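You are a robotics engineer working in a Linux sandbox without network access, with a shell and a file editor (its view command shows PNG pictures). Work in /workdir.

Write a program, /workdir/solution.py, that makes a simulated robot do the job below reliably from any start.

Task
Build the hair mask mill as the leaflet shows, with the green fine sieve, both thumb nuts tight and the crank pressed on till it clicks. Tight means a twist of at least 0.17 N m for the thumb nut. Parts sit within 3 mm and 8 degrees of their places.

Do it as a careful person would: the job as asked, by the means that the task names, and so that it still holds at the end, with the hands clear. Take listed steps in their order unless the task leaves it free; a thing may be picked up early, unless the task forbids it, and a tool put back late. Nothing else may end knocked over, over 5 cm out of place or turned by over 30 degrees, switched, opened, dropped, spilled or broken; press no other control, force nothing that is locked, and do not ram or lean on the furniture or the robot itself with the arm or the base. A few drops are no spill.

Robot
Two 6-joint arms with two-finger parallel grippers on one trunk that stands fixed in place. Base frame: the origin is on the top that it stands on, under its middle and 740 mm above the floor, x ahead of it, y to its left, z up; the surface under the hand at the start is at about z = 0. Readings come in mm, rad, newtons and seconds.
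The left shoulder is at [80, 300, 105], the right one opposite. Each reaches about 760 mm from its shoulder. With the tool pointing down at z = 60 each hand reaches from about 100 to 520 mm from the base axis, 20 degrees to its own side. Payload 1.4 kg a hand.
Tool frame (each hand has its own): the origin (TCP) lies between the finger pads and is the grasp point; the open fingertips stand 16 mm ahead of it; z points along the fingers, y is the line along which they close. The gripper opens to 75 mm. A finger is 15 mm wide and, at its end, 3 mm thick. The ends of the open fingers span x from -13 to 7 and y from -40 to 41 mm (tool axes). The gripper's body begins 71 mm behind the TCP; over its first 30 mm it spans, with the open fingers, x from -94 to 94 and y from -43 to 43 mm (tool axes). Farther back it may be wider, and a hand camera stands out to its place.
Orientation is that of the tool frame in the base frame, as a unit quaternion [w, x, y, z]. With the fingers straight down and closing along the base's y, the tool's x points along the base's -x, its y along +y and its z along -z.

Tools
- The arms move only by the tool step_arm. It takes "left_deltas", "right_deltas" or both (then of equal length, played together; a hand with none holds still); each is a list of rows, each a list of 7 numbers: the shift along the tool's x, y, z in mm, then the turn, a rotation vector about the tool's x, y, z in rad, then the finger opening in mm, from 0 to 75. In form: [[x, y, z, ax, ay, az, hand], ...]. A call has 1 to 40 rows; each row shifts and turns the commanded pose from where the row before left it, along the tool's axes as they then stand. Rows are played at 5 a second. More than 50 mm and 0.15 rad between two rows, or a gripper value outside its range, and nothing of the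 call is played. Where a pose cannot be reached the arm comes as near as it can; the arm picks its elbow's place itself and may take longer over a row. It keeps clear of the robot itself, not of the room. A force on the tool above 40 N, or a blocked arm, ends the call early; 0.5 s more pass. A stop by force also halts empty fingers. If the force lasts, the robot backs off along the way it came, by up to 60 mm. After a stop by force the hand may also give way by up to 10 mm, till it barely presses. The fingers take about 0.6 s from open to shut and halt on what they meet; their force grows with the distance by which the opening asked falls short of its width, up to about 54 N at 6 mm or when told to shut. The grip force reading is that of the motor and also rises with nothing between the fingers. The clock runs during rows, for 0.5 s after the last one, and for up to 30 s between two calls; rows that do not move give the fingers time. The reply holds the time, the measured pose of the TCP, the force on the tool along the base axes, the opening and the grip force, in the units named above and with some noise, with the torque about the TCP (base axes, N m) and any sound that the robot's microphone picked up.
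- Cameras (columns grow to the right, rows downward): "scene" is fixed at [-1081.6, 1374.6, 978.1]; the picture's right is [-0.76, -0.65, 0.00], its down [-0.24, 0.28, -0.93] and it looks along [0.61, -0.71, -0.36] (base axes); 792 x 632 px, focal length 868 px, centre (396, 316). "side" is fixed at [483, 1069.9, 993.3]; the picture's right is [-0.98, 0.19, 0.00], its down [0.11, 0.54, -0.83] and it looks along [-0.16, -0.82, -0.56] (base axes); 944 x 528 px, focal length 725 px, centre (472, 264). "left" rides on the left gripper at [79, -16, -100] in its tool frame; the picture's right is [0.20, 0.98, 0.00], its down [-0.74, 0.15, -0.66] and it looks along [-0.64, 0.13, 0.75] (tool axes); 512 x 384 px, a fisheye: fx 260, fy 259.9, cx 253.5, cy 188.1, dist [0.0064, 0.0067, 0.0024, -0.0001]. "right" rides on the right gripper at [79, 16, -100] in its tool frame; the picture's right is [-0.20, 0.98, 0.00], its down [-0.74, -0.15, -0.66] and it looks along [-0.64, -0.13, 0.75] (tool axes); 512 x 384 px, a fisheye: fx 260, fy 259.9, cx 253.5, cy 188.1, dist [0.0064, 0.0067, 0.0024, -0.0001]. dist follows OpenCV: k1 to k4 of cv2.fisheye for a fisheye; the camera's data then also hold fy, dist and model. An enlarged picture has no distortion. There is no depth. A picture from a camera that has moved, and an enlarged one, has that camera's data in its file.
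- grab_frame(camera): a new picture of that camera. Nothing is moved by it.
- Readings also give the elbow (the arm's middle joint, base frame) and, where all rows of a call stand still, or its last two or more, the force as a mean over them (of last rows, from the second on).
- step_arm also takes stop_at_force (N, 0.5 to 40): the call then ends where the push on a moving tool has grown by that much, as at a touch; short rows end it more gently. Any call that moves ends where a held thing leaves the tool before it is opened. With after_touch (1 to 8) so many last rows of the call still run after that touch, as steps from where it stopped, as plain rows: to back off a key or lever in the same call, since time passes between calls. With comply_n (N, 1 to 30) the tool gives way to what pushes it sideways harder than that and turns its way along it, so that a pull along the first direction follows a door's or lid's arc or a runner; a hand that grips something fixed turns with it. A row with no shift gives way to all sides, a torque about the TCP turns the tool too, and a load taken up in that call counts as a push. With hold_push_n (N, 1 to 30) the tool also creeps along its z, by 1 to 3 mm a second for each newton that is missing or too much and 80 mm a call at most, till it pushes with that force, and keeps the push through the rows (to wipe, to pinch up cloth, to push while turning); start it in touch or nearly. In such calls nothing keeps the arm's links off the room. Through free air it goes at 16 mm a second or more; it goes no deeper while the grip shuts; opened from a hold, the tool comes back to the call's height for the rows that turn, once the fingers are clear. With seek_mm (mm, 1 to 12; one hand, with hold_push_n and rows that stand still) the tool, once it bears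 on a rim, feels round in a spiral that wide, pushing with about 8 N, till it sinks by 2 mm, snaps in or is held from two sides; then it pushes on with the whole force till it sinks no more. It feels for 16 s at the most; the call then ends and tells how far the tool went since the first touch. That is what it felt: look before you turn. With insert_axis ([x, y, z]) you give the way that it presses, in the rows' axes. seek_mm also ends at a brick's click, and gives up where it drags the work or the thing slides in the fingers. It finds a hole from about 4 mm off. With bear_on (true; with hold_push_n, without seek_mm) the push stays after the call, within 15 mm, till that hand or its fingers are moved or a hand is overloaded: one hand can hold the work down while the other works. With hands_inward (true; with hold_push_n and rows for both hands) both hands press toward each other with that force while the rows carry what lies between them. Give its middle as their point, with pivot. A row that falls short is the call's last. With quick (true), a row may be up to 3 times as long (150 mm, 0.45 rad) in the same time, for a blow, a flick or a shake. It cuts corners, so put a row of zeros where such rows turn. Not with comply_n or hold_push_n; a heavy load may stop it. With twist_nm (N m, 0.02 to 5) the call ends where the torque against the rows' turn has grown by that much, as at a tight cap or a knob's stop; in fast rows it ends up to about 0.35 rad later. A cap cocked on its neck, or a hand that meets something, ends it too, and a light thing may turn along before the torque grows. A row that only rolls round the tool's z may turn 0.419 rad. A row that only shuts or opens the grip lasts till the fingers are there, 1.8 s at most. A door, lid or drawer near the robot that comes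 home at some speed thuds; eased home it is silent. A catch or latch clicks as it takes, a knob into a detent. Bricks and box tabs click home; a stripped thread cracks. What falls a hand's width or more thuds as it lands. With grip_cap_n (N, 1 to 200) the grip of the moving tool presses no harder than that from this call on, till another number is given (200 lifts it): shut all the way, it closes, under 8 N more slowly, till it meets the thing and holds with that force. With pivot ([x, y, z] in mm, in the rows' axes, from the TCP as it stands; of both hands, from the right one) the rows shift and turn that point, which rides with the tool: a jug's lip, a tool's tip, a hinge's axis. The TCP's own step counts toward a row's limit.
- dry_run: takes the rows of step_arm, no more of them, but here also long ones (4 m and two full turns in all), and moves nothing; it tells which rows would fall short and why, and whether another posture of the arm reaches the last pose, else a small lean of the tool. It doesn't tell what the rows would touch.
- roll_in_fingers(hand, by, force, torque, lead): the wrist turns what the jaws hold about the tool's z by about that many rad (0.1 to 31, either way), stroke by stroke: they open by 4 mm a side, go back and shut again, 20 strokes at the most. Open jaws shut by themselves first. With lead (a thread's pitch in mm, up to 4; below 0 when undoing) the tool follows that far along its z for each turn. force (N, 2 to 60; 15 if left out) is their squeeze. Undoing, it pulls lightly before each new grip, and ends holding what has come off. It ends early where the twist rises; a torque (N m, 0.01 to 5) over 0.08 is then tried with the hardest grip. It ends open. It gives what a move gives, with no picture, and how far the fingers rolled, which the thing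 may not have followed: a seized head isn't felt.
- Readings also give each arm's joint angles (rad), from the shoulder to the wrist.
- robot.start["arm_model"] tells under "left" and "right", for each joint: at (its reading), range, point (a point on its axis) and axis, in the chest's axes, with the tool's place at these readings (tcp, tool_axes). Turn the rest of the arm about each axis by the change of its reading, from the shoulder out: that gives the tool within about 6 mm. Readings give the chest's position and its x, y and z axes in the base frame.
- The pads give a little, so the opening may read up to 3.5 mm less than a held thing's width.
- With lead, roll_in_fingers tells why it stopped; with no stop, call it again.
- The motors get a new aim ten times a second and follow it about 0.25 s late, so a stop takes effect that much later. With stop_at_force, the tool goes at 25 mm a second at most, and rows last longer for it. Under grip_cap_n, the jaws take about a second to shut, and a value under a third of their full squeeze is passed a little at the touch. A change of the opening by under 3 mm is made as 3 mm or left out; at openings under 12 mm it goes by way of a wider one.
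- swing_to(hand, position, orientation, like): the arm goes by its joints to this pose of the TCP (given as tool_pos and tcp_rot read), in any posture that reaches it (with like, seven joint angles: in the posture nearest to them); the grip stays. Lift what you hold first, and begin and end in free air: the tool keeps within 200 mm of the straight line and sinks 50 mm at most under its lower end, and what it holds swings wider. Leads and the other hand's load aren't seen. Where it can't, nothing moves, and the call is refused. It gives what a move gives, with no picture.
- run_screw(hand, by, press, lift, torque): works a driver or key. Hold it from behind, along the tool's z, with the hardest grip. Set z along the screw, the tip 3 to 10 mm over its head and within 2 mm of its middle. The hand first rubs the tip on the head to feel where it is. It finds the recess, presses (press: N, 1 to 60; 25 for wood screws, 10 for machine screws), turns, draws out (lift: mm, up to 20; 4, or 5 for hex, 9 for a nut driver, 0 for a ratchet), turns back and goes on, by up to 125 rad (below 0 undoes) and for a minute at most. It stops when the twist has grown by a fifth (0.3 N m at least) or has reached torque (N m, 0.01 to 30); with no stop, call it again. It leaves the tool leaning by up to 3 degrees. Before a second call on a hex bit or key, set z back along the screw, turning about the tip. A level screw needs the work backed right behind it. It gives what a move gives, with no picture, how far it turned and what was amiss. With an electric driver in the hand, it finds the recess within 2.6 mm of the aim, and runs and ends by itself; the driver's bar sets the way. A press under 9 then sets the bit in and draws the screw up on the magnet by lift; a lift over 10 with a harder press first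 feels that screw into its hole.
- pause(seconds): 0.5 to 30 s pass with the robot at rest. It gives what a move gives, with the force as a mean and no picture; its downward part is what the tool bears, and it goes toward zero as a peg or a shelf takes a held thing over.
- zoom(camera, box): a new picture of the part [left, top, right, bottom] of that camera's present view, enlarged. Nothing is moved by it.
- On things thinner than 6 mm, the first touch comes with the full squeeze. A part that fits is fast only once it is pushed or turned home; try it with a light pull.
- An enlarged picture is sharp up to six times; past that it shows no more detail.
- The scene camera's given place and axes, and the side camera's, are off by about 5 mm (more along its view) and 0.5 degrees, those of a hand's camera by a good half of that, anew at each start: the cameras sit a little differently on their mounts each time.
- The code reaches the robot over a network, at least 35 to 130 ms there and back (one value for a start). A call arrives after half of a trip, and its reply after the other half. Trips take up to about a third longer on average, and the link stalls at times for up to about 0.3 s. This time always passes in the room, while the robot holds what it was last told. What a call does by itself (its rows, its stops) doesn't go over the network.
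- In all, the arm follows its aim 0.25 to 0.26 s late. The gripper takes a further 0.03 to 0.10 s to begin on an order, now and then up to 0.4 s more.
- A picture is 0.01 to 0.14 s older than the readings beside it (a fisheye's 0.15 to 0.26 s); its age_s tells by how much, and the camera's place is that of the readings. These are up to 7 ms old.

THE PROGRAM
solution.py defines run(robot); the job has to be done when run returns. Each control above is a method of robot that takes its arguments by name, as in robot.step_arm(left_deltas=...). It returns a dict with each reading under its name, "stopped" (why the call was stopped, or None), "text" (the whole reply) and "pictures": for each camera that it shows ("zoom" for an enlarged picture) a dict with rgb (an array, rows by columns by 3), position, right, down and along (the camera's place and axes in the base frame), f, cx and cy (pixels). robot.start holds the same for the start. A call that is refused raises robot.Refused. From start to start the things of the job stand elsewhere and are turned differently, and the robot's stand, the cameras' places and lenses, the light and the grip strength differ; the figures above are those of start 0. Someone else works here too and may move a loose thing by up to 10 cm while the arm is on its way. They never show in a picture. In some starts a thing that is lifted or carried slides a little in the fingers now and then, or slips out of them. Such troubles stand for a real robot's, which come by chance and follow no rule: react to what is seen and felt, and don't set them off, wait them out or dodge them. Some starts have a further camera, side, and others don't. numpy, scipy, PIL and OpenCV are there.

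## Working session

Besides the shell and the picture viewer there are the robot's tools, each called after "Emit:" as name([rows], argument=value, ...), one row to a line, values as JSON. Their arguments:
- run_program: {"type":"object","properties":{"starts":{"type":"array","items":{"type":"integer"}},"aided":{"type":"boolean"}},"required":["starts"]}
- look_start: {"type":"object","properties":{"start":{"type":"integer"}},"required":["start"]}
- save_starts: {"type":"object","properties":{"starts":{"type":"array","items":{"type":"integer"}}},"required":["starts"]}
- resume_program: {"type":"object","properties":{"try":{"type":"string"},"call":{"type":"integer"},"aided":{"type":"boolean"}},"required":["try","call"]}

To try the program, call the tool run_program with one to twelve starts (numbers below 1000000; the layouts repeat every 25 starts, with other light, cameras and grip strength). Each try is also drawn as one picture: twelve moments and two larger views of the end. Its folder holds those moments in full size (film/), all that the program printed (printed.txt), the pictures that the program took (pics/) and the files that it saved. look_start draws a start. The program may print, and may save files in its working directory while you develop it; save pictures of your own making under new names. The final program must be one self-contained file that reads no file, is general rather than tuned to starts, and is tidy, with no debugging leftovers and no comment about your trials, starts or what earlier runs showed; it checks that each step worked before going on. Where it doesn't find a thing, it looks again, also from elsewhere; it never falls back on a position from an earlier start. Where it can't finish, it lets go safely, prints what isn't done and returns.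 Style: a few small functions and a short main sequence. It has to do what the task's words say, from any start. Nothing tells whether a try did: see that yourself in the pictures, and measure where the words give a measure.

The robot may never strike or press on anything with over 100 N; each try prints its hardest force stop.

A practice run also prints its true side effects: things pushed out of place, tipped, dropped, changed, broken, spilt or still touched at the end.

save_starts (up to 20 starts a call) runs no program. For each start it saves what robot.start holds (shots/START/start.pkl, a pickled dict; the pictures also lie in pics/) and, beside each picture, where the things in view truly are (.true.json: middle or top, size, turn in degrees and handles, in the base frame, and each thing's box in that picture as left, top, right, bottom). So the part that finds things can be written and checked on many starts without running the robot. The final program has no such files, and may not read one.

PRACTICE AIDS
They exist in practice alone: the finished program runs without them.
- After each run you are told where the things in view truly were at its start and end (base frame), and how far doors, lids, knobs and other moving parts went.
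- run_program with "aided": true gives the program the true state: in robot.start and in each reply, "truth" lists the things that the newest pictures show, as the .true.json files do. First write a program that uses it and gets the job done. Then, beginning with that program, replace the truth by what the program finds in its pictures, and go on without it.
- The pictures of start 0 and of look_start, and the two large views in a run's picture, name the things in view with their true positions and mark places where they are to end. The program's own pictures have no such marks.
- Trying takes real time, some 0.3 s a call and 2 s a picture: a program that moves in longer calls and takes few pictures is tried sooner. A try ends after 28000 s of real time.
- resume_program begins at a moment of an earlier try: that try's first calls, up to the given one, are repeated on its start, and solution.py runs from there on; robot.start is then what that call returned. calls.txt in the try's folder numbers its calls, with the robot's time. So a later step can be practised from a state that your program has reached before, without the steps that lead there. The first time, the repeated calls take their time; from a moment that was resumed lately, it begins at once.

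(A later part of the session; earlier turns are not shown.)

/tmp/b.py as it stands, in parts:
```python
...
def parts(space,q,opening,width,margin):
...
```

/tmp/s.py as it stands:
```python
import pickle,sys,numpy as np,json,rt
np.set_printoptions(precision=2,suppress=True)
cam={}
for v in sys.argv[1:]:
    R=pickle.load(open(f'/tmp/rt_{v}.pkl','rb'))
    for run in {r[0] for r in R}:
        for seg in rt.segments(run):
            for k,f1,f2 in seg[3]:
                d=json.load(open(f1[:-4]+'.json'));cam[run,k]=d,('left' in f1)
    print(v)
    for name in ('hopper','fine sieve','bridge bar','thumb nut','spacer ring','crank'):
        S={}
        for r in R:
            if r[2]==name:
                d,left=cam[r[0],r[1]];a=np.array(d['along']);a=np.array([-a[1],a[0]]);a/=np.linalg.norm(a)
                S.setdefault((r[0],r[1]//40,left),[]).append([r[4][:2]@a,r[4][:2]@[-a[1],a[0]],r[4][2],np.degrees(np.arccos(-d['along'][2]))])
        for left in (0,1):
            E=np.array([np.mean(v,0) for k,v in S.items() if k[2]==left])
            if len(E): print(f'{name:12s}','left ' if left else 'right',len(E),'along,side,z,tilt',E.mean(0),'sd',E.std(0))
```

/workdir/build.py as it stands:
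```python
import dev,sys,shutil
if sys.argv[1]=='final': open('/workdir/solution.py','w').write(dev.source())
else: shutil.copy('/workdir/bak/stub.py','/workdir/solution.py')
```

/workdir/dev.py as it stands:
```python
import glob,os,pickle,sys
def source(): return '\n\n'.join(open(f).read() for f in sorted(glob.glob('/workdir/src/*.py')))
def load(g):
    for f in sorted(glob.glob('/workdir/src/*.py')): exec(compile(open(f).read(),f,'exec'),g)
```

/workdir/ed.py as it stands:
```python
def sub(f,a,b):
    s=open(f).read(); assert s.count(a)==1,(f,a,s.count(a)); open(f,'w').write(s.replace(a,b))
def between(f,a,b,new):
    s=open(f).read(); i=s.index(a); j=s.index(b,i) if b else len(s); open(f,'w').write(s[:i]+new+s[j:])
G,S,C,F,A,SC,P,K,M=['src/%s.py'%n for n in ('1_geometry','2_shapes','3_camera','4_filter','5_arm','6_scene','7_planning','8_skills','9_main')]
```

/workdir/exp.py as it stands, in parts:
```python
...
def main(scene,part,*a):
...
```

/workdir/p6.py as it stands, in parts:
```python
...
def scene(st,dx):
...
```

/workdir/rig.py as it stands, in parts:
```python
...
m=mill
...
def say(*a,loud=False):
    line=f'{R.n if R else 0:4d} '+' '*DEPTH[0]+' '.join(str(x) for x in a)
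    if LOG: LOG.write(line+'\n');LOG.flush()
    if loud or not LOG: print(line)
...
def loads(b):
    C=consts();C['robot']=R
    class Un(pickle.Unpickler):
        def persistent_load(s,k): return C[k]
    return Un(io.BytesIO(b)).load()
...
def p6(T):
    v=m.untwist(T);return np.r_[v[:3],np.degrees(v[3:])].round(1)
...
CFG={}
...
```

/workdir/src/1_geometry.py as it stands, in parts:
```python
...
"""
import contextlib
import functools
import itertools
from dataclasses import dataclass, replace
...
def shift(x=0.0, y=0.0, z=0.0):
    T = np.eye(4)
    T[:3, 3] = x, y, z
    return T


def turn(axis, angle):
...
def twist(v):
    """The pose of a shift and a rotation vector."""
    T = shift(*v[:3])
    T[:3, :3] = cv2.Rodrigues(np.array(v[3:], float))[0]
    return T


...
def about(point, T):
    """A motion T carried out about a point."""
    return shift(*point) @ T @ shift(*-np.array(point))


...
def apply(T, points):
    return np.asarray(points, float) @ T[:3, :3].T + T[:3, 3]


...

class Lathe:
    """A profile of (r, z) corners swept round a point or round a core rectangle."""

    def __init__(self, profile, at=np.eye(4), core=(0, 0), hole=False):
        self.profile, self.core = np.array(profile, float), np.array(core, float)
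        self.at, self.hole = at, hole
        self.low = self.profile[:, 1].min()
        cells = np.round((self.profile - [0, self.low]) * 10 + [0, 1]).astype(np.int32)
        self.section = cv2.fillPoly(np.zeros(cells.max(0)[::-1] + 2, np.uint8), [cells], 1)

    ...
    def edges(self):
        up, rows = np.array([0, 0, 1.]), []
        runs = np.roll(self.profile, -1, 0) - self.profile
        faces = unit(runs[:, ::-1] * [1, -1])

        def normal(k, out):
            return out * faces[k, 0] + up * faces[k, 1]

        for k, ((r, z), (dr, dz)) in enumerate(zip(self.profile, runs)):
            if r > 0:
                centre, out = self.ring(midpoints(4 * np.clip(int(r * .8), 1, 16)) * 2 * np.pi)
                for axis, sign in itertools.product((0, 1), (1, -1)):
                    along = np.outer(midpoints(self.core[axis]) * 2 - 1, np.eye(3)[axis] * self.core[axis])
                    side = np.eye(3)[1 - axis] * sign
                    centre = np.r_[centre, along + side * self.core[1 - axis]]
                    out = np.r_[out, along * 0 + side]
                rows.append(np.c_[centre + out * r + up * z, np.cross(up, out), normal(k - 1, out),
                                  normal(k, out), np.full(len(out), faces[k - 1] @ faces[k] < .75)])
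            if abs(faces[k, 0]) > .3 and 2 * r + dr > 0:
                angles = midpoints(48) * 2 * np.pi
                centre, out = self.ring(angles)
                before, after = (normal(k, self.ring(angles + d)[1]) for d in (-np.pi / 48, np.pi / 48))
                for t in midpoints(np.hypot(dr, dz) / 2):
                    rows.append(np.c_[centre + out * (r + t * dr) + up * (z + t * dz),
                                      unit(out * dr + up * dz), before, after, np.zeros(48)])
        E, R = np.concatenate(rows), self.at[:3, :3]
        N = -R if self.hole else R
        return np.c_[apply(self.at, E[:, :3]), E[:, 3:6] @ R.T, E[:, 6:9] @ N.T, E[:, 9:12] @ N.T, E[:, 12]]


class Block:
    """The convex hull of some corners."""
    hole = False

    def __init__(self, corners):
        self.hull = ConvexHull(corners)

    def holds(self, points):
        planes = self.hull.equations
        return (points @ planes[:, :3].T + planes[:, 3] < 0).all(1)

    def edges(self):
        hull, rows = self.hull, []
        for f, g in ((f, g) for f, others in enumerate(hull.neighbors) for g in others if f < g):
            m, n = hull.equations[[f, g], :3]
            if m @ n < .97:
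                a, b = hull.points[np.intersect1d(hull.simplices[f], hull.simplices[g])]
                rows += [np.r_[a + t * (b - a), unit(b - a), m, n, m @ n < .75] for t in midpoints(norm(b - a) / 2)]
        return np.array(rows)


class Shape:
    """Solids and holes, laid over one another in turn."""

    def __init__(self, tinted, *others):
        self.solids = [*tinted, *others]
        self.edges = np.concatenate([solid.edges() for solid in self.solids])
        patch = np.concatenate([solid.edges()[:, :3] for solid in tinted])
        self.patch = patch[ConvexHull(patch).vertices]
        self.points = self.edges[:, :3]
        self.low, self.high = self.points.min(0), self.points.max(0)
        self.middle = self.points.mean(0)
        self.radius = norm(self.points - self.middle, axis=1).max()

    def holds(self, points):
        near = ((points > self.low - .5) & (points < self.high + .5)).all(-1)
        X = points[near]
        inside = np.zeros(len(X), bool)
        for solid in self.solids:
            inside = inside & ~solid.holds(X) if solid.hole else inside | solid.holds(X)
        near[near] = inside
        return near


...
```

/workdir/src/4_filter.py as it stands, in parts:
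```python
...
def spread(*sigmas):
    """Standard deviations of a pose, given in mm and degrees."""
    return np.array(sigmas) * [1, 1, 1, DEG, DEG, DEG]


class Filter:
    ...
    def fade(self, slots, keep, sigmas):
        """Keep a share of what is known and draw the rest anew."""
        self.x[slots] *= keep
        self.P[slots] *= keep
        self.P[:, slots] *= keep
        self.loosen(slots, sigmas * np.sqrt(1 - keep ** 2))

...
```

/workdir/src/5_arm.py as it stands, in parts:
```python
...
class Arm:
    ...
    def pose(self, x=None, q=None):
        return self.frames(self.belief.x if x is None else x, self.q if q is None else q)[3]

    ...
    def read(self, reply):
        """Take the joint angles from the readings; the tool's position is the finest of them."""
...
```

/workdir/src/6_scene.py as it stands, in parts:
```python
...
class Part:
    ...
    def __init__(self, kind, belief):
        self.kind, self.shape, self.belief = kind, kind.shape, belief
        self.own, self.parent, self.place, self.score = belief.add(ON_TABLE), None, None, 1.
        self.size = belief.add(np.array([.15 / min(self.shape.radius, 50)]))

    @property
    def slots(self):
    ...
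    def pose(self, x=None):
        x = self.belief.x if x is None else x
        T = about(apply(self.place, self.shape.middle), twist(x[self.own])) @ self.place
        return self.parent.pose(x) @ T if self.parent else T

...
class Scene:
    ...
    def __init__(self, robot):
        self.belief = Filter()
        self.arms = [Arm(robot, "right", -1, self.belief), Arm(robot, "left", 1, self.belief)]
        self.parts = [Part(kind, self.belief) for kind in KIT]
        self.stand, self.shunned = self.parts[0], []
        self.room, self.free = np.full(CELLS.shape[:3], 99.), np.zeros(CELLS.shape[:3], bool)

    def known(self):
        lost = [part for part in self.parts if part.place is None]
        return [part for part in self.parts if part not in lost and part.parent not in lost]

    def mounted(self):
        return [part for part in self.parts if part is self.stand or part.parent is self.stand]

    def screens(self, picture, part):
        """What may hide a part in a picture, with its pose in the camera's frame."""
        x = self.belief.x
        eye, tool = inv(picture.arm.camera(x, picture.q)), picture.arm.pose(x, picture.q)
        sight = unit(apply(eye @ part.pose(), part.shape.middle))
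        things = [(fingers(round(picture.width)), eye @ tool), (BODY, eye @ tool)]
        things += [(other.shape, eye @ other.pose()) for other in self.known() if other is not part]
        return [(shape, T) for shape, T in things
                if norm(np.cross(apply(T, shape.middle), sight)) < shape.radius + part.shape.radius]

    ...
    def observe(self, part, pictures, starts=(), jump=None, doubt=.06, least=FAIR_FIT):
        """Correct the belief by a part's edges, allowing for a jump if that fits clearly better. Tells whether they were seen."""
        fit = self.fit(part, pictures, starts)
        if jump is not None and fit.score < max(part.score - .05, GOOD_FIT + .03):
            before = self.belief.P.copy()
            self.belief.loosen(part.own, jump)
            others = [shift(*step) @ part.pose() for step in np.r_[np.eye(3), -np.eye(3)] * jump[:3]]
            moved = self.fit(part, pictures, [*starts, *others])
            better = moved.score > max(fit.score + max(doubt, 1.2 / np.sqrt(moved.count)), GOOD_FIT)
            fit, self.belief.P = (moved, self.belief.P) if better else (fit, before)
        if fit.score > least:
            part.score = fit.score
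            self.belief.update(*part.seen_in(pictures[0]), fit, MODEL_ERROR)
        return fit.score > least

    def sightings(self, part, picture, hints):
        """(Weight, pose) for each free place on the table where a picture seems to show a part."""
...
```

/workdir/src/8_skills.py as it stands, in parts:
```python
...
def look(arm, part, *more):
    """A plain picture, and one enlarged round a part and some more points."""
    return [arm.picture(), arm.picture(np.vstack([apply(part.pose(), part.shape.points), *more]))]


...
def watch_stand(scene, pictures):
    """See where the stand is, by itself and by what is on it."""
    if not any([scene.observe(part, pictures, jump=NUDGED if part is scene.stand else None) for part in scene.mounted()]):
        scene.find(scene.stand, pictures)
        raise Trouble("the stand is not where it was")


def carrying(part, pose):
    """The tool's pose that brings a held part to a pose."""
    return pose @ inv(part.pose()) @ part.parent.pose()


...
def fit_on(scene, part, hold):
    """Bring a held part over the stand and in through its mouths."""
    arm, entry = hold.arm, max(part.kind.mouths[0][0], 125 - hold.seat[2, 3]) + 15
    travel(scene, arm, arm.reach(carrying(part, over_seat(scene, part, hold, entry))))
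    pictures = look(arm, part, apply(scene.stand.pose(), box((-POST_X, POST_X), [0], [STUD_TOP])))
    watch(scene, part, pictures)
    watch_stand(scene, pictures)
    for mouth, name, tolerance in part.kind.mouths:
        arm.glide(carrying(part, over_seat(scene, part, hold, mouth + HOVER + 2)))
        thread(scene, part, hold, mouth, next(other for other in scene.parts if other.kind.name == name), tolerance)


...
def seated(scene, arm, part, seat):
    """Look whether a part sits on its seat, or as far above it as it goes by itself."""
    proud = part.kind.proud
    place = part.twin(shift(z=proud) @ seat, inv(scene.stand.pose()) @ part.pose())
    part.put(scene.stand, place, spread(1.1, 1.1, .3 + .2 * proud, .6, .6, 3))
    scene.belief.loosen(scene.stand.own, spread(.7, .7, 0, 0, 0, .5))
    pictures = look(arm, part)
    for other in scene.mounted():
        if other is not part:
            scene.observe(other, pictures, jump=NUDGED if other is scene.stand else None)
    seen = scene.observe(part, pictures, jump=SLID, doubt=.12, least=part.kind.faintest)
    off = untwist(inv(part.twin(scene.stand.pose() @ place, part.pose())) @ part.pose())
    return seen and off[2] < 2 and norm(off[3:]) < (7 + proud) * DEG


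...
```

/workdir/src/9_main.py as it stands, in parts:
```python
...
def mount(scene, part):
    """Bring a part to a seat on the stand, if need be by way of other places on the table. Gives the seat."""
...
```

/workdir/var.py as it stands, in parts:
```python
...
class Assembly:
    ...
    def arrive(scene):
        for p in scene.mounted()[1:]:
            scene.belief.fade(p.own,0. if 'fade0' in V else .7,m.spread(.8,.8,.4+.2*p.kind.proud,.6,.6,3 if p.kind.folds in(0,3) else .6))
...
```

```bash
cd /workdir && cp -r src bak/c11 && cat ed.py && cat rig.py && cat rt.py && cat sm.py && ls runs/038_start211 && head -c 1200 runs/038_start211/calls.txt
```

```text
def sub(f,a,b):
    s=open(f).read(); assert s.count(a)==1,(f,a,s.count(a)); open(f,'w').write(s.replace(a,b))
def between(f,a,b,new):
    s=open(f).read(); i=s.index(a); j=s.index(b,i) if b else len(s); open(f,'w').write(s[:i]+new+s[j:])
G,S,C,F,A,SC,P,K,M=['src/%s.py'%n for n in ('1_geometry','2_shapes','3_camera','4_filter','5_arm','6_scene','7_planning','8_skills','9_main')]
"""dev rig: loads src into module mill, logs, checkpoints"""
import sys,types,pickle,json,time,os,traceback,io,glob
sys.path.insert(0,'/workdir')
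import numpy as np,cv2,dev
np.set_printoptions(precision=2,suppress=True,linewidth=220)
mill=types.ModuleType('mill');sys.modules['mill']=mill;dev.load(mill.__dict__)
m=mill
NAMES={'stand':'mill stand','cup':'catch cup','hopper':'mill hopper','paddle':'mill paddle'}
SEEN={}
class Tap:
    def __init__(s,robot,n=0):
        s._r=robot;s.start=robot.start;s.Refused=robot.Refused;s.n=n;s.truth=robot.start.get('truth');s.last=robot.start;s.t=0;s.pics=0
    def __getattr__(s,k):
        f=getattr(s._r,k)
        def g(**kw):
            r=f(**kw);s.n+=1
            if r.get('truth'): s.truth=r['truth'];SEEN.update({t['name']:(t['centre'],t['yaw']) for t in s.truth})
            if 't' in r: s.t=r['t'];s.last=r
            s.pics+=k in('zoom','grab_frame')
            odd=[l[:200] for l in r['text'].split('\n') if not l.startswith(('left_','right_','chest','t:','truth','left joints','right joints'))]
            odd=[l for l in odd if not l.startswith(('every row','stops so far','head pan'))]
            if odd and (k not in('zoom','grab_frame') or CFG.get('all')): say('!!',k,odd,[key for key in r if not key.startswith(('left','right','chest')) and key not in('t','text','stopped','pictures','truth')])
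            return r
        return g
R=None;LOG=None;DEPTH=[0]
def say(*a,loud=False):
    line=f'{R.n if R else 0:4d} '+' '*DEPTH[0]+' '.join(str(x) for x in a)
    if LOG: LOG.write(line+'\n');LOG.flush()
    if loud or not LOG: print(line)
def consts():
    C={}
    for i,k in enumerate(m.KIT):
        C[f'k{i}']=k;C[f's{i}']=k.shape
        for j,g in enumerate([*k.grips,*k.tumbles,*k.spares]): C[f'g{i}_{j}']=g
    return C
def dumps(obj):
    ids={id(v):k for k,v in consts().items()};ids[id(R)]='robot';f=io.BytesIO()
    class Pk(pickle.Pickler):
        def persistent_id(s,o): return ids.get(id(o))
    Pk(f).dump(obj);return f.getvalue()
def loads(b):
    C=consts();C['robot']=R
    class Un(pickle.Unpickler):
        def persistent_load(s,k): return C[k]
    return Un(io.BytesIO(b)).load()
def checkpoint(tag,*obj):
    if R is None or not hasattr(R,'_r'): return
    os.makedirs('ck',exist_ok=True);open(f'ck/{R.n:04d}_{tag}.pkl','wb').write(dumps(obj))
def wrap(owner,name,before=None,after=None):
    f=getattr(owner,name,None)
    if f is None: return
    def g(*a,**k):
        if before: before(*a,**k)
        DEPTH[0]+=1;t=time.process_time();n=R.n if R else 0
        try: r=f(*a,**k)
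        except m.Trouble as e:
            DEPTH[0]-=1
            if not hasattr(e,'told'): e.told=1;say('TROUBLE in',name,e)
            raise
        DEPTH[0]-=1
        if after: after(r,time.process_time()-t,(R.n if R else 0)-n,*a,**k)
        return r
    setattr(owner,name,g)
def p6(T):
    v=m.untwist(T);return np.r_[v[:3],np.degrees(v[3:])].round(1)
def truth(part):
    ts=[t for t in (R.truth or []) if t['name']==NAMES.get(part.kind.name,part.kind.name)]
    if not ts or part.place is None: return None
    return min(ts,key=lambda t:m.norm(part.pose()[:3,3]-t['centre']))
def tr(part):
    t=truth(part);return '' if t is None else f"true {t['centre']} y{t['yaw']} t{t.get('tilt')}"
def overlay(scene,pic):
    im=pic.rgb[...,::-1].copy();eye=m.inv(pic.arm.camera(scene.belief.x,pic.q))
    for p in scene.known():
        T=eye@p.pose()
        if not pic.shows(m.apply(T,p.shape.points[::10])).any(): continue
        X=m.apply(T,m.visible_edges(p.shape,T,scene.screens(pic,p))[:,:3])
        for u in pic.project(X[pic.shows(X)]): cv2.circle(im,tuple(np.round(u*8).astype(int)),5,(0,0,255),-1,cv2.LINE_AA,3)
    return im
LAST={}
def instrument():
    def fit_after(r,t,n,sc,part,pics,*a,**k): LAST['fit']=r.score;LAST.setdefault('fits',[]).append(round(float(r.score),2));LAST['cnt']=r.count
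    wrap(m.Scene,'fit',None,fit_after)
    def ob_before(sc,part,pics,*a,**k):
        LAST['fits']=[];LAST['before']=part.seen_in(pics[0])[0](sc.belief.x)
        if CFG.get('keep') and len(pics)>1 and LAST.get('kept') is not pics:
            LAST['kept']=pics;import copy;s2=copy.copy(sc);s2.room=s2.free=None;checkpoint('look',s2,part,pics)
    def ob_after(r,t,n,sc,part,pics,*a,**k):
        if not sc.free.any(): return
        T=part.seen_in(pics[0])[0](sc.belief.x);d=m.apply(T-LAST['before'],part.shape.middle)
        say('obs',part.kind.name,r,LAST['fits'],LAST['cnt'],'move',d.round(1),p6(m.inv(LAST['before'])@T)[3:],f'{t:.1f}s')
        LAST['pics']=pics,sc
    wrap(m.Scene,'observe',ob_before,ob_after)
    wrap(m.Scene,'find',None,lambda r,t,n,sc,part,pics:say('find',part.kind.name,r,part.pose()[:3,3].round(0) if r else '',tr(part),f'{t:.1f}s'))
    wrap(m.Arm,'settle',lambda arm,*a:LAST.update(miss=arm.miss(*a[:3])),lambda r,t,n,arm,*a:say('settle',f"{LAST['miss']:.2f} -> {arm.miss(*a[:3]):.2f} in {n}"))
    def nudged(r,t,n,arm,step):
        if LOG: open('nudges.txt','a').write(json.dumps([arm.name,*(np.degrees(v).round(3).tolist() for v in (step,arm.q-LAST['q'],LAST['kick'],arm.lag,LAST['aim']-LAST['q']))])+'\n')
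    wrap(m.Arm,'nudge',lambda arm,step:LAST.update(q=arm.q,kick=arm.kick.copy(),aim=arm.aim),nudged)
    def sent(r,t,n,arm,aims,*a,**k):
        if LOG: open('sends.txt','a').write(json.dumps([R.n,arm.name,arm.aim.tolist(),arm.q.tolist(),R.last[arm.name+'_wrist_force'],R.last[arm.name+'_torque'],arm.width,arm.lag.tolist(),np.array(aims[-4:]).tolist()])+'\n')
    wrap(m.Arm,'send',None,sent)
    wrap(m.Arm,'anchor',lambda arm,*a:LAST.update(aq=arm.q if hasattr(arm,'q') else 0),lambda r,t,n,arm,*a:say('anchor',arm.name,np.degrees(arm.q-LAST['aq']).round(1),'' if n else 'REFUSED'))
    wrap(m.Arm,'grip',None,lambda r,t,n,arm,o,**k:say('grip',o,'->',arm.width,R.last[arm.name+'_grip_force']))
    wrap(m.Arm,'follow',None,lambda r,t,n,arm,c,*a,**k:say('follow',arm.name,np.array(c[-1]),'err',np.degrees(arm.q-c[-1]).round(1),'F',R.last[arm.name+'_wrist_force'],'T',R.last[arm.name+'_torque'],*(['RES'] if k.get('learn',1)==False and 'ease' in k else [])))
    def hs(h): return f"{h.arm.name} z{(h.pose@h.grip.tool)[:3,2]} y{(h.pose@h.grip.tool)[:3,1]} at {h.pose[:3,3].round(0)} c{h.cost:.1f}"
    wrap(m,'plan',None,lambda r,t,n,sc,part,*a:say('plan',part.kind.name,*((hs(r[0]),'->',hs(r[1])) if r else ['NONE']),f'{t:.1f}s'))
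    wrap(m,'longest_stroke',None,lambda r,t,n,*a:say('stroke',r[0].arm.name,np.degrees(np.arccos(-r[0].grip.tool[2,2])).round(),np.degrees(np.ptp(r[1])).round(),f'{t:.1f}s'))
    wrap(m,'stroke',None,lambda r,t,n,arm,path,firm:say('STROKE',firm,r))
    wrap(m.Space,'route',None,lambda r,t,n,*a:say('route',len(r),f'{t:.1f}s'))
    def snap(*a,**k):
        if 'pics' in LAST and LOG:
            pics,sc=LAST.pop('pics');os.makedirs('ov',exist_ok=True)
            cv2.imwrite(f'ov/{LAST["n"]:04d}.jpg',np.hstack([np.pad(i,((0,512-i.shape[0]),(0,0),(0,0))) for i in (overlay(sc,p) for p in pics)]))
        LAST['n']=R.n+2
    if CFG.get('overlay',1):
        wrap(m,'look',snap);wrap(m.Arm,'send',lambda *a,**k:snap() if 'pics' in LAST else None);LAST['snap']=snap
    for name in ('pick','fit_on','thread','set_down','lower_home','fasten','press_home','recover','search'):
        wrap(m,name,lambda sc,part,*a,name=name:(checkpoint(name,sc,part,*a),say(name.upper(),part.kind.name,tr(part))))
    wrap(m,'height',None,lambda r,t,n,sc,part,seat:say('rel',part.kind.name,p6(m.inv(part.twin(sc.stand.pose()@seat,part.pose()))@part.pose()),tr(part)))
    wrap(m,'mount',lambda sc,part:(checkpoint('mount%d'%sc.parts.index(part),sc,part),say('MOUNT',part.kind.name,f't={R.t:.0f} cpu={time.process_time():.0f}',SEEN.get('mill paddle'),SEEN.get('mill stand'))))
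    wrap(m,'seated',None,lambda r,t,n,sc,arm,part,seat:(say('SEATED',r),m.height(sc,part,seat)))
    m.print=lambda *a:say('>>',*a,loud=True)
    if CFG.get('skip'):
        def skip(sc,nut,seat):
            r=m.longest_stroke(sc,nut)
        m.fasten=skip
CFG={}
def run(robot,main=None):
    global R,LOG
    CFG.update(json.load(open('/workdir/cfg.json')))
    R=Tap(robot);LOG=open('log.txt','w');instrument();t0=time.time()
    try:
        if robot.start.get('t',1)>.5:
            say('resumed',list(robot.start),robot.start.get('t'))
            src=min(CFG['from'],key=lambda d:abs(call_time(*d)-robot.start.get('t',0)))
            R.n=src[1];f=sorted(glob.glob(f'/workdir/runs/{src[0]}/ck/{src[1]:04d}_{src[2]}*.pkl'))[-1]
            main(*loads(open(f,'rb').read()))
        elif CFG.get('exp'): main(R)
        else: m.run(R)
    except (Exception,SystemExit) as e:
        say('END',traceback.format_exc() if not isinstance(e,m.Trouble) else e,loud=True)
    finally:
        if 'snap' in LAST: LAST['snap']()
        say(f'calls {R.n} pics {R.pics} t {R.t:.0f} wall {time.time()-t0:.0f} cpu {time.process_time():.0f}',loud=True)
def call_time(run,n,*a):
    return float([l.split()[1] for l in open(f'/workdir/runs/{run}/calls.txt') if l.split()[0]==str(n)][0])
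"""replay the looks of each fit_on with the present perception; error of the held part relative to the stand"""
import sys,glob,re,json,os,pickle,numpy as np,cv2,time,multiprocessing as mp
import rig
if os.environ.get("V"): exec(open("var.py").read())
from rig import m
class Fake: n=0;truth=None
rig.R=Fake()
def pic(f,arm):
    d=json.load(open(f[:-4]+'.json'));d['rgb']=cv2.imread(f)[...,::-1].copy()
    C=m.shift(*d['position']);C[:3,:3]=m.Rotation.from_matrix(np.c_[d['right'],d['down'],d['along']]).as_matrix()
    return d,C
def segments(run):
    d='runs/'+run;calls=[l.split() for l in open(d+'/calls.txt')]
    ns=[int(c[0]) for c in calls if c[-1] in('zoom','grab_frame')]
    fs=sorted((f for f in glob.glob(d+'/pics/*.png') if '/000_' not in f),key=lambda f:int(f.split('/')[-1].split('_')[0]))
    if len(fs)!=len(ns): return
    F=dict(zip(ns,fs));cks=sorted((int(f.split('/')[-1][:4]),f) for f in glob.glob(d+'/ck/*'))
    truth={};stand=None
    for l in open(d+'/log.txt'):
        r=re.search(r'MOUNT.*\(\[([^\]]*)\], ([-\d.]+)\)$',l.strip())
        if r and l.count('([')==2: stand=(np.array(r[1].split(','),float),float(r[2]))
        r=re.search(r'^ *(\d+) +rel .* true \[([^\]]*)\]',l)
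        if r and stand: truth.setdefault(int(r[1]),(np.array(r[2].split(','),float),stand))
    for n,f in cks:
        if 'fit_on' in f:
            end=min([k for k,g in cks if k>n and ('lower_home' in g or 'recover' in g)] or [0])
            looks=[(k,F[k-1],F[k]) for k in ns if n<k<=end and 'zoom' in F[k] and k-1 in F][:MAXL]
            yield run,n,f,looks,truth
MAXL=int(os.environ.get('MAXL',7))
def play(seg):
    run,n,f,looks,truth=seg
    scene,part,hold=rig.loads(open(f,'rb').read());arm=hold.arm;out=[];t0=time.process_time()
    if part.kind.name in('cup','paddle'): return []
    for i,(k,f1,f2) in enumerate(looks):
        (d1,C),(d2,_)=pic(f1,arm),pic(f2,arm)
        for q in m.between(arm.q,m.joints(arm.side,C@m.inv(arm.mount))+1e-9,9):
            for j in range(k-(looks[i-1][0] if i else n)-2): arm.drift(q+np.random.default_rng(j).normal(0,.002,6))
        arm.q=m.joints(arm.side,C@m.inv(arm.mount));pics=[m.Picture(d1,arm),m.Picture(d2,arm)]
        if i==0 and hasattr(m,'arrive'): m.arrive(scene)
        try: m.watch(scene,part,pics);m.watch_stand(scene,pics)
        except m.Trouble as e: out.append((run,k,part.kind.name,i,np.array([9,9,9.]),0));break
        if k in truth:
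            c,(s,yaw)=truth[k];T=m.inv(m.shift(s[0],s[1],0)@m.turn('z',np.radians(yaw)))
            est=m.apply(m.inv(scene.stand.pose())@part.pose(),(part.shape.low+part.shape.high)/2)
            out.append((run,k,part.kind.name,i,est-m.apply(T,c),(time.process_time()-t0)/(i+1)))
        if os.environ.get('OV'): cv2.imwrite(f'/tmp/ov_{k}.jpg',rig.overlay(scene,pics[1]))
    return out
def report(R):
    for name in ('hopper','fine sieve','bridge bar','thumb nut','spacer ring','crank'):
        S={}
        for r in R:
            if r[2]==name: S.setdefault((r[0],r[1]//40),[]).append(r[4])
        if not S: continue
        E=np.array([np.mean(v,0) for v in S.values()]);h=np.linalg.norm(E[:,:2],axis=1)
        print(f'{name:12s} n={len(E)} mean',E.mean(0).round(2),'sd',E.std(0).round(2),'xy rms %.2f'%np.sqrt((h**2).mean()),'worst',[(k[0][4:].replace('start',''),k[1]*40,round(float(x),1)) for x,k in sorted(zip(h,S),reverse=True)[:4]])
    print('cpu/look %.2f'%np.mean([r[5] for r in R]))
if __name__=='__main__':
    runs=[d[5:] for a in sys.argv[2:] for d in sorted(glob.glob('runs/'+a+'*'))]
    segs=[s for run in runs for s in segments(run)]
    with mp.Pool(2) as p: R=sum(p.map(play,segs,1),[])
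    pickle.dump(R,open('/tmp/rt_%s.pkl'%sys.argv[1],'wb'));report(R)
import sys,glob,re
for d in sorted(sum((glob.glob('runs/'+a+'*') for a in sys.argv[1:]),[])):
    L=open(d+'/log.txt').read().split('\n');M=[(int(l.split()[0]),l) for l in L if ' MOUNT ' in l];last=int([l for l in L if l.strip()][-1].split()[0])
    print('==',d,' '.join(f"{l.split('MOUNT ')[1].split(' t=')[0].split()[-1]}:{b-a}" for (a,l),b in zip(M,[n for n,_ in M[1:]]+[last])),'| plans',sum(' plan ' in l for l in L),'setdowns',sum('SET_DOWN' in l for l in L))
    for l in L:
        if ('>>' in l and 'is built' not in l) or ('!!' in l and 'dry_run' not in l and 'snap' not in l and 'torque grew' not in l) or 'END' in l or 'SEATED False' in l: print('   ',l[:230])
calls.txt
ck
film
film.png
log.txt
nudges.txt
ov
pics
printed.txt
sends.txt
solution.py
1 0.8 s swing_to
2 1.6 s swing_to
3 5.3 s step_arm
4 5.4 s zoom
5 10.1 s step_arm
6 10.2 s zoom
7 14.4 s step_arm
8 14.5 s grab_frame
9 18.2 s step_arm
10 19.0 s swing_to
11 19.1 s grab_frame
12 22.6 s step_arm
13 22.7 s grab_frame
14 26.1 s step_arm
15 26.3 s grab_frame
16 29.1 s step_arm
17 29.2 s grab_frame
18 34.3 s step_arm
19 35.1 s swing_to
20 35.2 s grab_frame
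21 43.9 s step_arm
22 47.9 s step_arm
23 48.7 s swing_to
24 48.8 s grab_frame
25 56.5 s step_arm
26 59.9 s step_arm
27 60.0 s grab_frame
28 63.8 s step_arm
29 64.6 s swing_to
30 64.7 s grab_frame
31 68.3 s step_arm
32 68.5 s grab_frame
33 71.9 s step_arm
34 72.0 s grab_frame
35 75.1 s step_arm
36 75.2 s grab_frame
37 80.2 s step_arm
38 81.0 s swing_to
39 81.2 s grab_frame
40 89.9 s step_arm
41 93.9 s step_arm
42 94.7 s swing_to
43 94.9 s grab_frame
44 102.5 s step_arm
45 132.6 s dry_run
46 132.8 s dry_run
47 133.0 s dry_run
48 136.4 s step_arm
49 137.2 s swing_to
50 137.3 s grab_frame
51 137.5 s zoom
52 139.4 s step_arm
53 139.6 s grab_frame
54 139.7 s zoom
55 141.2 s step_arm
56 142.4 s step_arm
57 143.7 s step_arm
58 144.9 s step_arm
59 146.1 s step_arm
60 147.4 s step_arm
61 148.2 s step_arm
62 150.4 s step_arm
63 
```

```bash
cd /workdir && cat > /tmp/e.py <<'EOF'
from ed import *
sub(G,'''class Lathe:
''','''def carried(T, edges):
    """Edge samples after a motion."""
    return np.c_[apply(T, edges[:, :3]), edges[:, 3:12] @ np.kron(np.eye(3), T[:3, :3].T), edges[:, 12]]


class Lathe:
''')
between(G,'''        E, R = np.concatenate(rows), self.at[:3, :3]''','''

class Block:''','''        edges = np.concatenate(rows)
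        edges[:, 6:12] *= -1 if self.hole else 1
        return carried(self.at, edges)
''')
sub(G,'''class Shape:
''','''class Placed:
    """A shape at a pose, as one solid of a larger shape."""
    hole = False

    def __init__(self, shape, at):
        self.shape, self.at = shape, at

    def holds(self, points):
        return self.shape.holds(apply(inv(self.at), points))

    def edges(self):
        return carried(self.at, self.shape.edges)


class Shape:
''')
sub(SC,'''        self.size = belief.add(np.array([.15 / min(self.shape.radius, 50)]))
''','''        self.size = belief.add(np.array([.15 / min(self.shape.radius, 50)]))
        self.members, self.noise = [self], MODEL_ERROR
''')
sub(SC,'''        T = about(apply(self.place, self.shape.middle), twist(x[self.own])) @ self.place''','''        T = about(apply(self.place, self.kind.shape.middle), twist(x[self.own])) @ self.place''')
sub(SC,'''        self.stand, self.shunned = self.parts[0], []
''','''        self.stand, self.mill_score, self.shunned = self.parts[0], 1., []
''')
sub(SC,'''for other in self.known() if other is not part]
        return [(shape''','''for other in self.known() if other not in part.members]
        return [(shape''')
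sub(SC,'''fit, MODEL_ERROR)
        return fit.score > least

''','''fit, part.noise)
        return fit.score > least

    def observe_mill(self, parts, pictures):
        """Observe the stand and parts on it: first as one thing, which is hard to mistake, and then one by one."""
        mill = copy.copy(self.stand)
        mill.shape = Shape([Placed(part.shape, inv(mill.pose()) @ part.pose()) for part in parts])
        mill.members, mill.noise, mill.score = parts, 25 * MODEL_ERROR, self.mill_score
        self.observe(mill, pictures, jump=NUDGED)
        self.mill_score = mill.score
        return any([self.observe(part, pictures) for part in parts])

''')
sub(G,'''import contextlib
''','''import contextlib
import copy
''')
sub(K,'''    if not any([scene.observe(part, pictures, jump=NUDGED if part is scene.stand else None) for part in scene.mounted()]):
''','''    if not scene.observe_mill(scene.mounted(), pictures):
''')
sub(K,'''def carrying(part, pose):''','''def reconsider(scene):
    """Allow for the parts on the stand having settled a little differently since they were last seen."""
    for part in scene.mounted()[1:]:
        scene.belief.fade(part.own, .7, spread(.8, .8, .4 + .2 * part.kind.proud, .6, .6, 3 if part.kind.folds in (0, 3) else .6))


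def carrying(part, pose):''')
sub(K,'''    pictures = look(arm, part, apply(scene.stand.pose(), box((-POST_X, POST_X), [0], [STUD_TOP])))
''','''    reconsider(scene)
    pictures = look(arm, part, apply(scene.stand.pose(), box((-POST_X, POST_X), [0], [STUD_TOP])))
''')
sub(K,'''    for other in scene.mounted():
        if other is not part:
            scene.observe(other, pictures, jump=NUDGED if other is scene.stand else None)
''','''    scene.observe_mill([other for other in scene.mounted() if other is not part], pictures)
''')
s=open('rt.py').read()
s=s.replace("        if i==0 and hasattr(m,'arrive'): m.arrive(scene)\n","        if i==0: m.reconsider(scene)\n")
s=s.replace("arm=hold.arm;out=[]","rig.upgrade(scene);arm=hold.arm;out=[]")
s=s.replace("(time.process_time()-t0)/(i+1)))","(time.process_time()-t0)/(i+1),scene.mill_score))")
s=s.replace("    print('cpu/look","    print('mill score pct',np.percentile([r[6] for r in R if len(r)>6],[0,1,5,25,50,95]).round(2))\n    print('cpu/look")
open('rt.py','w').write(s)
s=open('rig.py').read()
s=s.replace("def checkpoint(","""def upgrade(sc):
    vars(sc).setdefault('mill_score',1.)
    for p in sc.parts: vars(p).setdefault('members',[p]);vars(p).setdefault('noise',m.MODEL_ERROR)
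def checkpoint(""")
s=s.replace("main(*loads(open(f,'rb').read()))","obj=loads(open(f,'rb').read());upgrade(obj[0]);main(*obj)")
s=s.replace("say('obs',part.kind.name,","say('obs',part.kind.name if part in sc.parts else 'MILL',")
open('rig.py','w').write(s)
EOF
./r /tmp/e.py && time ./r rt.py int 038_start211 038_start207 038_start208; cat exp.py | head -50
```

```text
hopper       n=4 mean [-1.02  0.25 -0.16] sd [0.53 0.08 0.32] xy rms 1.18 worst [('208', 120, 1.8), ('211', 80, 1.2), ('207', 80, 0.7), ('207', 120, 0.5)]
fine sieve   n=4 mean [-0.25 -0.09  0.59] sd [0.41 0.6  0.41] xy rms 0.77 worst [('208', 120, 1.1), ('207', 120, 0.7), ('207', 160, 0.7), ('211', 120, 0.6)]
bridge bar   n=5 mean [-0.29  0.07  0.22] sd [0.36 0.25 0.19] xy rms 0.53 worst [('207', 280, 0.8), ('207', 240, 0.5), ('208', 200, 0.5), ('208', 240, 0.3)]
thumb nut    n=6 mean [-0.45  0.01 -0.24] sd [0.63 0.63 0.55] xy rms 1.00 worst [('207', 320, 1.5), ('211', 520, 1.3), ('211', 440, 1.2), ('207', 480, 0.4)]
spacer ring  n=3 mean [-0.4  0.4 -0.4] sd [0.08 0.6  0.12] xy rms 0.83 worst [('208', 360, 1.3), ('207', 520, 0.5), ('211', 560, 0.5)]
crank        n=3 mean [-0.55  0.02 -0.46] sd [0.49 0.4  0.63] xy rms 0.84 worst [('207', 640, 1.2), ('211', 640, 0.7), ('208', 440, 0.3)]
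mill score pct [0.46 0.47 0.5  0.54 0.58 0.68]
cpu/look 2.04
import rig
from rig import m,say
import numpy as np
DEG=np.pi/180
def band(arm,tag):
    a0=arm.aim.copy();out=[]
    for s in (-1,1,-1):
        d=np.array([3,3,4,3,3,3])*DEG*s*[1,1,1,1,1,1]
        arm.send(m.between(arm.aim,a0+d,.03)+[a0+d]*2)
        out.append(np.degrees(arm.aim-arm.q))
    arm.send(m.between(arm.aim,a0,.03))
    say(tag,'q',arm.q,'centre',(out[1]+out[2])/2,'half',(out[1]-out[2])/2,loud=True)
def swing(arm):
    q=arm.q;arm.reset_aim(arm.aim);say('swing moved',np.degrees(arm.q-q),loud=True)
def main(scene,part,*a):
    arm=scene.arms[1];say('lag',np.degrees(arm.lag),loud=True)
    a=arm.aim-m.SHOULDER*.25
    arm.send(m.between(arm.aim,a,.05))
    band(arm,'as is')
    swing(arm)
    band(arm,'after swing')
    home=arm.aim.copy()
    for q in ([-0.74,0.0,1.35,1.3,0,0],[-0.5,-.1,1.9,.8,0,0],[-.9,.4,.75,1.3,0,0]):
        arm.send(m.between(arm.aim,np.array(q),.08));band(arm,'pose')
    arm.send(m.between(arm.aim,home,.08));band(arm,'home')
    for q in ([-0.74,0.0,1.25,1.53,.15,-1.81],[-0.74,0.0,1.25,1.53,.15,0],[-0.74,0.0,1.25,1.53,.15,1.81],[-0.74,0.0,1.25,1.53,.15,-1.81]):
        q=np.array(q);arm.send(m.between(arm.aim,q,.1)+[q]*2);say('limit',np.degrees(arm.aim-arm.q),loud=True)
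        for k in range(3):
            arm.send([q-.03*np.eye(6)[3],q,q]);say('   again',np.degrees(arm.aim-arm.q),loud=True)
    arm.send(m.between(arm.aim,home,.08));band(arm,'home after limit')
    swing(arm)
    band(arm,'after swing')
real	1m41.568s
user	3m8.847s
sys	0m1.692s
```

```bash
cd /workdir && cat > /tmp/e.py <<'EOF'
from ed import *
sub(SC,'''        self.observe(mill, pictures, jump=NUDGED)
        self.mill_score = mill.score
        return any([self.observe(part, pictures) for part in parts])
''','''        seen, self.mill_score = self.observe(mill, pictures, jump=NUDGED), mill.score
        for part in parts if seen else ():
            self.observe(part, pictures)
        return seen
''')
sub(SC,'''"""Observe the stand and parts on it: first as one thing, which is hard to mistake, and then one by one."""''','''"""Observe the stand and parts on it as one thing, which is hard to mistake, then one by one. Tells whether it was seen."""''')
EOF
./r /tmp/e.py; for r in 207 208 210 211 214 217; do echo $r $(ls runs/038_start$r/ck | grep mount); done; cat bak/stub.py
```

```text
207 0044_mount1.pkl 0080_mount2.pkl 0128_mount3.pkl 0166_mount4.pkl 0210_mount5.pkl 0300_mount6.pkl 0439_mount7.pkl 0525_mount8.pkl 0566_mount9.pkl
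208 0044_mount1.pkl 0087_mount2.pkl 0130_mount3.pkl 0164_mount4.pkl 0207_mount5.pkl 0256_mount6.pkl 0298_mount7.pkl 0343_mount8.pkl 0382_mount9.pkl
210 0044_mount1.pkl 0085_mount2.pkl 0131_mount3.pkl 0164_mount4.pkl 0197_mount5.pkl 0257_mount6.pkl 0299_mount7.pkl 0340_mount8.pkl 0382_mount9.pkl
211 0044_mount1.pkl 0084_mount2.pkl 0118_mount3.pkl 0155_mount4.pkl 0203_mount5.pkl 0412_mount6.pkl 0521_mount7.pkl 0560_mount8.pkl 0597_mount9.pkl
214 0044_mount1.pkl 0077_mount2.pkl 0117_mount3.pkl 0155_mount4.pkl 0258_mount5.pkl 0301_mount6.pkl 0342_mount7.pkl 0394_mount8.pkl 0431_mount9.pkl
217 0044_mount1.pkl 0079_mount2.pkl 0117_mount3.pkl 0150_mount4.pkl 0212_mount5.pkl 0259_mount6.pkl 0318_mount7.pkl 0355_mount8.pkl 0395_mount9.pkl
import sys;sys.path.insert(0,'/workdir')
import rig,exp
def run(robot): rig.run(robot,exp.main)
```

```bash
cd /workdir && cp exp.py bak/exp_band.py && cat > exp.py <<'EOF'
import rig
from rig import m,say
import numpy as np
DEG=np.pi/180
def main(scene,part,*a):
    st=scene.stand
    say('stand before',rig.p6(st.pose()),loud=True)
    st.place=m.shift(*rig.CFG['by'][:2])@m.about(st.place[:3,3],m.turn('z',rig.CFG['by'][2]*DEG))@st.place
    m.mount(scene,part)
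    say('stand after',rig.p6(st.pose()),loud=True)
EOF
echo '{"skip":1,"keep":0,"by":[-45,60,15],"from":[["038_start210",131,"mount3"]]}' > cfg.json; ./r build.py stub
```

```text
(no output)
```

Emit:
resume_program(try="038_start210", call=131, aided=true)

```text
start 210: the program ran to its end; ended at 334 s after 81 calls; force stops 0; side effects: none; picture: runs/039_start210/film.png
truly, at the start (base frame, mm): catch cup middle [478.0, -407.0, 29.0], turned -52.0 degrees; mill hopper middle [350.0, -268.0, 23.0], turned -19.0 degrees; fine sieve middle [204.0, 63.0, 13.0], turned 107.0 degrees; mill paddle middle [491.0, -222.0, 36.0], turned 84.0 degrees; bridge bar middle [460.0, -84.0, 5.0], turned -61.0 degrees; spacer ring middle [172.0, -241.0, 5.0], turned 121.0 degrees; thumb nut middle [404.0, 153.0, 7.0], turned 63.0 degrees; thumb nut middle [226.0, 189.0, 7.0], turned 146.0 degrees; crank middle [477.0, 86.0, 10.0], turned 108.0 degrees; thumb screw middle [396.0, 298.0, 16.0], turned -90.0 degrees; yellow comb row middle [411.0, 361.0, 21.0], turned -90.0 degrees; red comb row middle [411.0, 397.0, 21.0], turned -90.0 degrees; blue comb row middle [411.0, 433.0, 21.0], turned -90.0 degrees; brush back middle [291.0, 412.0, 16.0], turned -90.0 degrees; green comb row middle [411.0, 469.0, 21.0], turned -90.0 degrees; coarse sieve middle [266.0, -152.0, 13.0], turned -90.0 degrees
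truly, at the end (base frame, mm): catch cup middle [331.0, -1.0, 43.0], turned 1.0 degrees; mill hopper middle [330.0, -1.0, 97.0], turned 90.0 degrees; fine sieve middle [330.0, -2.0, 90.0], turned 75.0 degrees; mill paddle middle [491.0, -222.0, 36.0], turned 84.0 degrees; bridge bar middle [460.0, -84.0, 5.0], turned -61.0 degrees; spacer ring middle [172.0, -241.0, 5.0], turned 121.0 degrees; thumb nut middle [404.0, 153.0, 7.0], turned 63.0 degrees; thumb nut middle [226.0, 189.0, 7.0], turned 146.0 degrees; crank middle [477.0, 86.0, 10.0], turned 108.0 degrees; mill stand middle [331.0, -2.0, 70.0], turned -90.0 degrees; coarse sieve middle [266.0, -152.0, 13.0], turned -90.0 degrees; leaflet middle [633.0, -122.0, 133.0], turned -90.0 degrees; thumb screw middle [396.0, 298.0, 16.0], turned -90.0 degrees; brush back middle [291.0, 412.0, 16.0], turned -90.0 degrees; yellow comb row middle [411.0, 361.0, 21.0], turned -90.0 degrees; red comb row middle [411.0, 397.0, 21.0], turned -90.0 degrees
 131 stand before [321.7  -4.6   0.1  -0.   -0.  -90. ]
 153  >> Trying again: the stand is not where it was.
 212 stand after [321.4  -3.9  -0.    0.1  -0.1 -90.4]
 212 calls 212 pics 28 t 333 wall 184 cpu 21
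```

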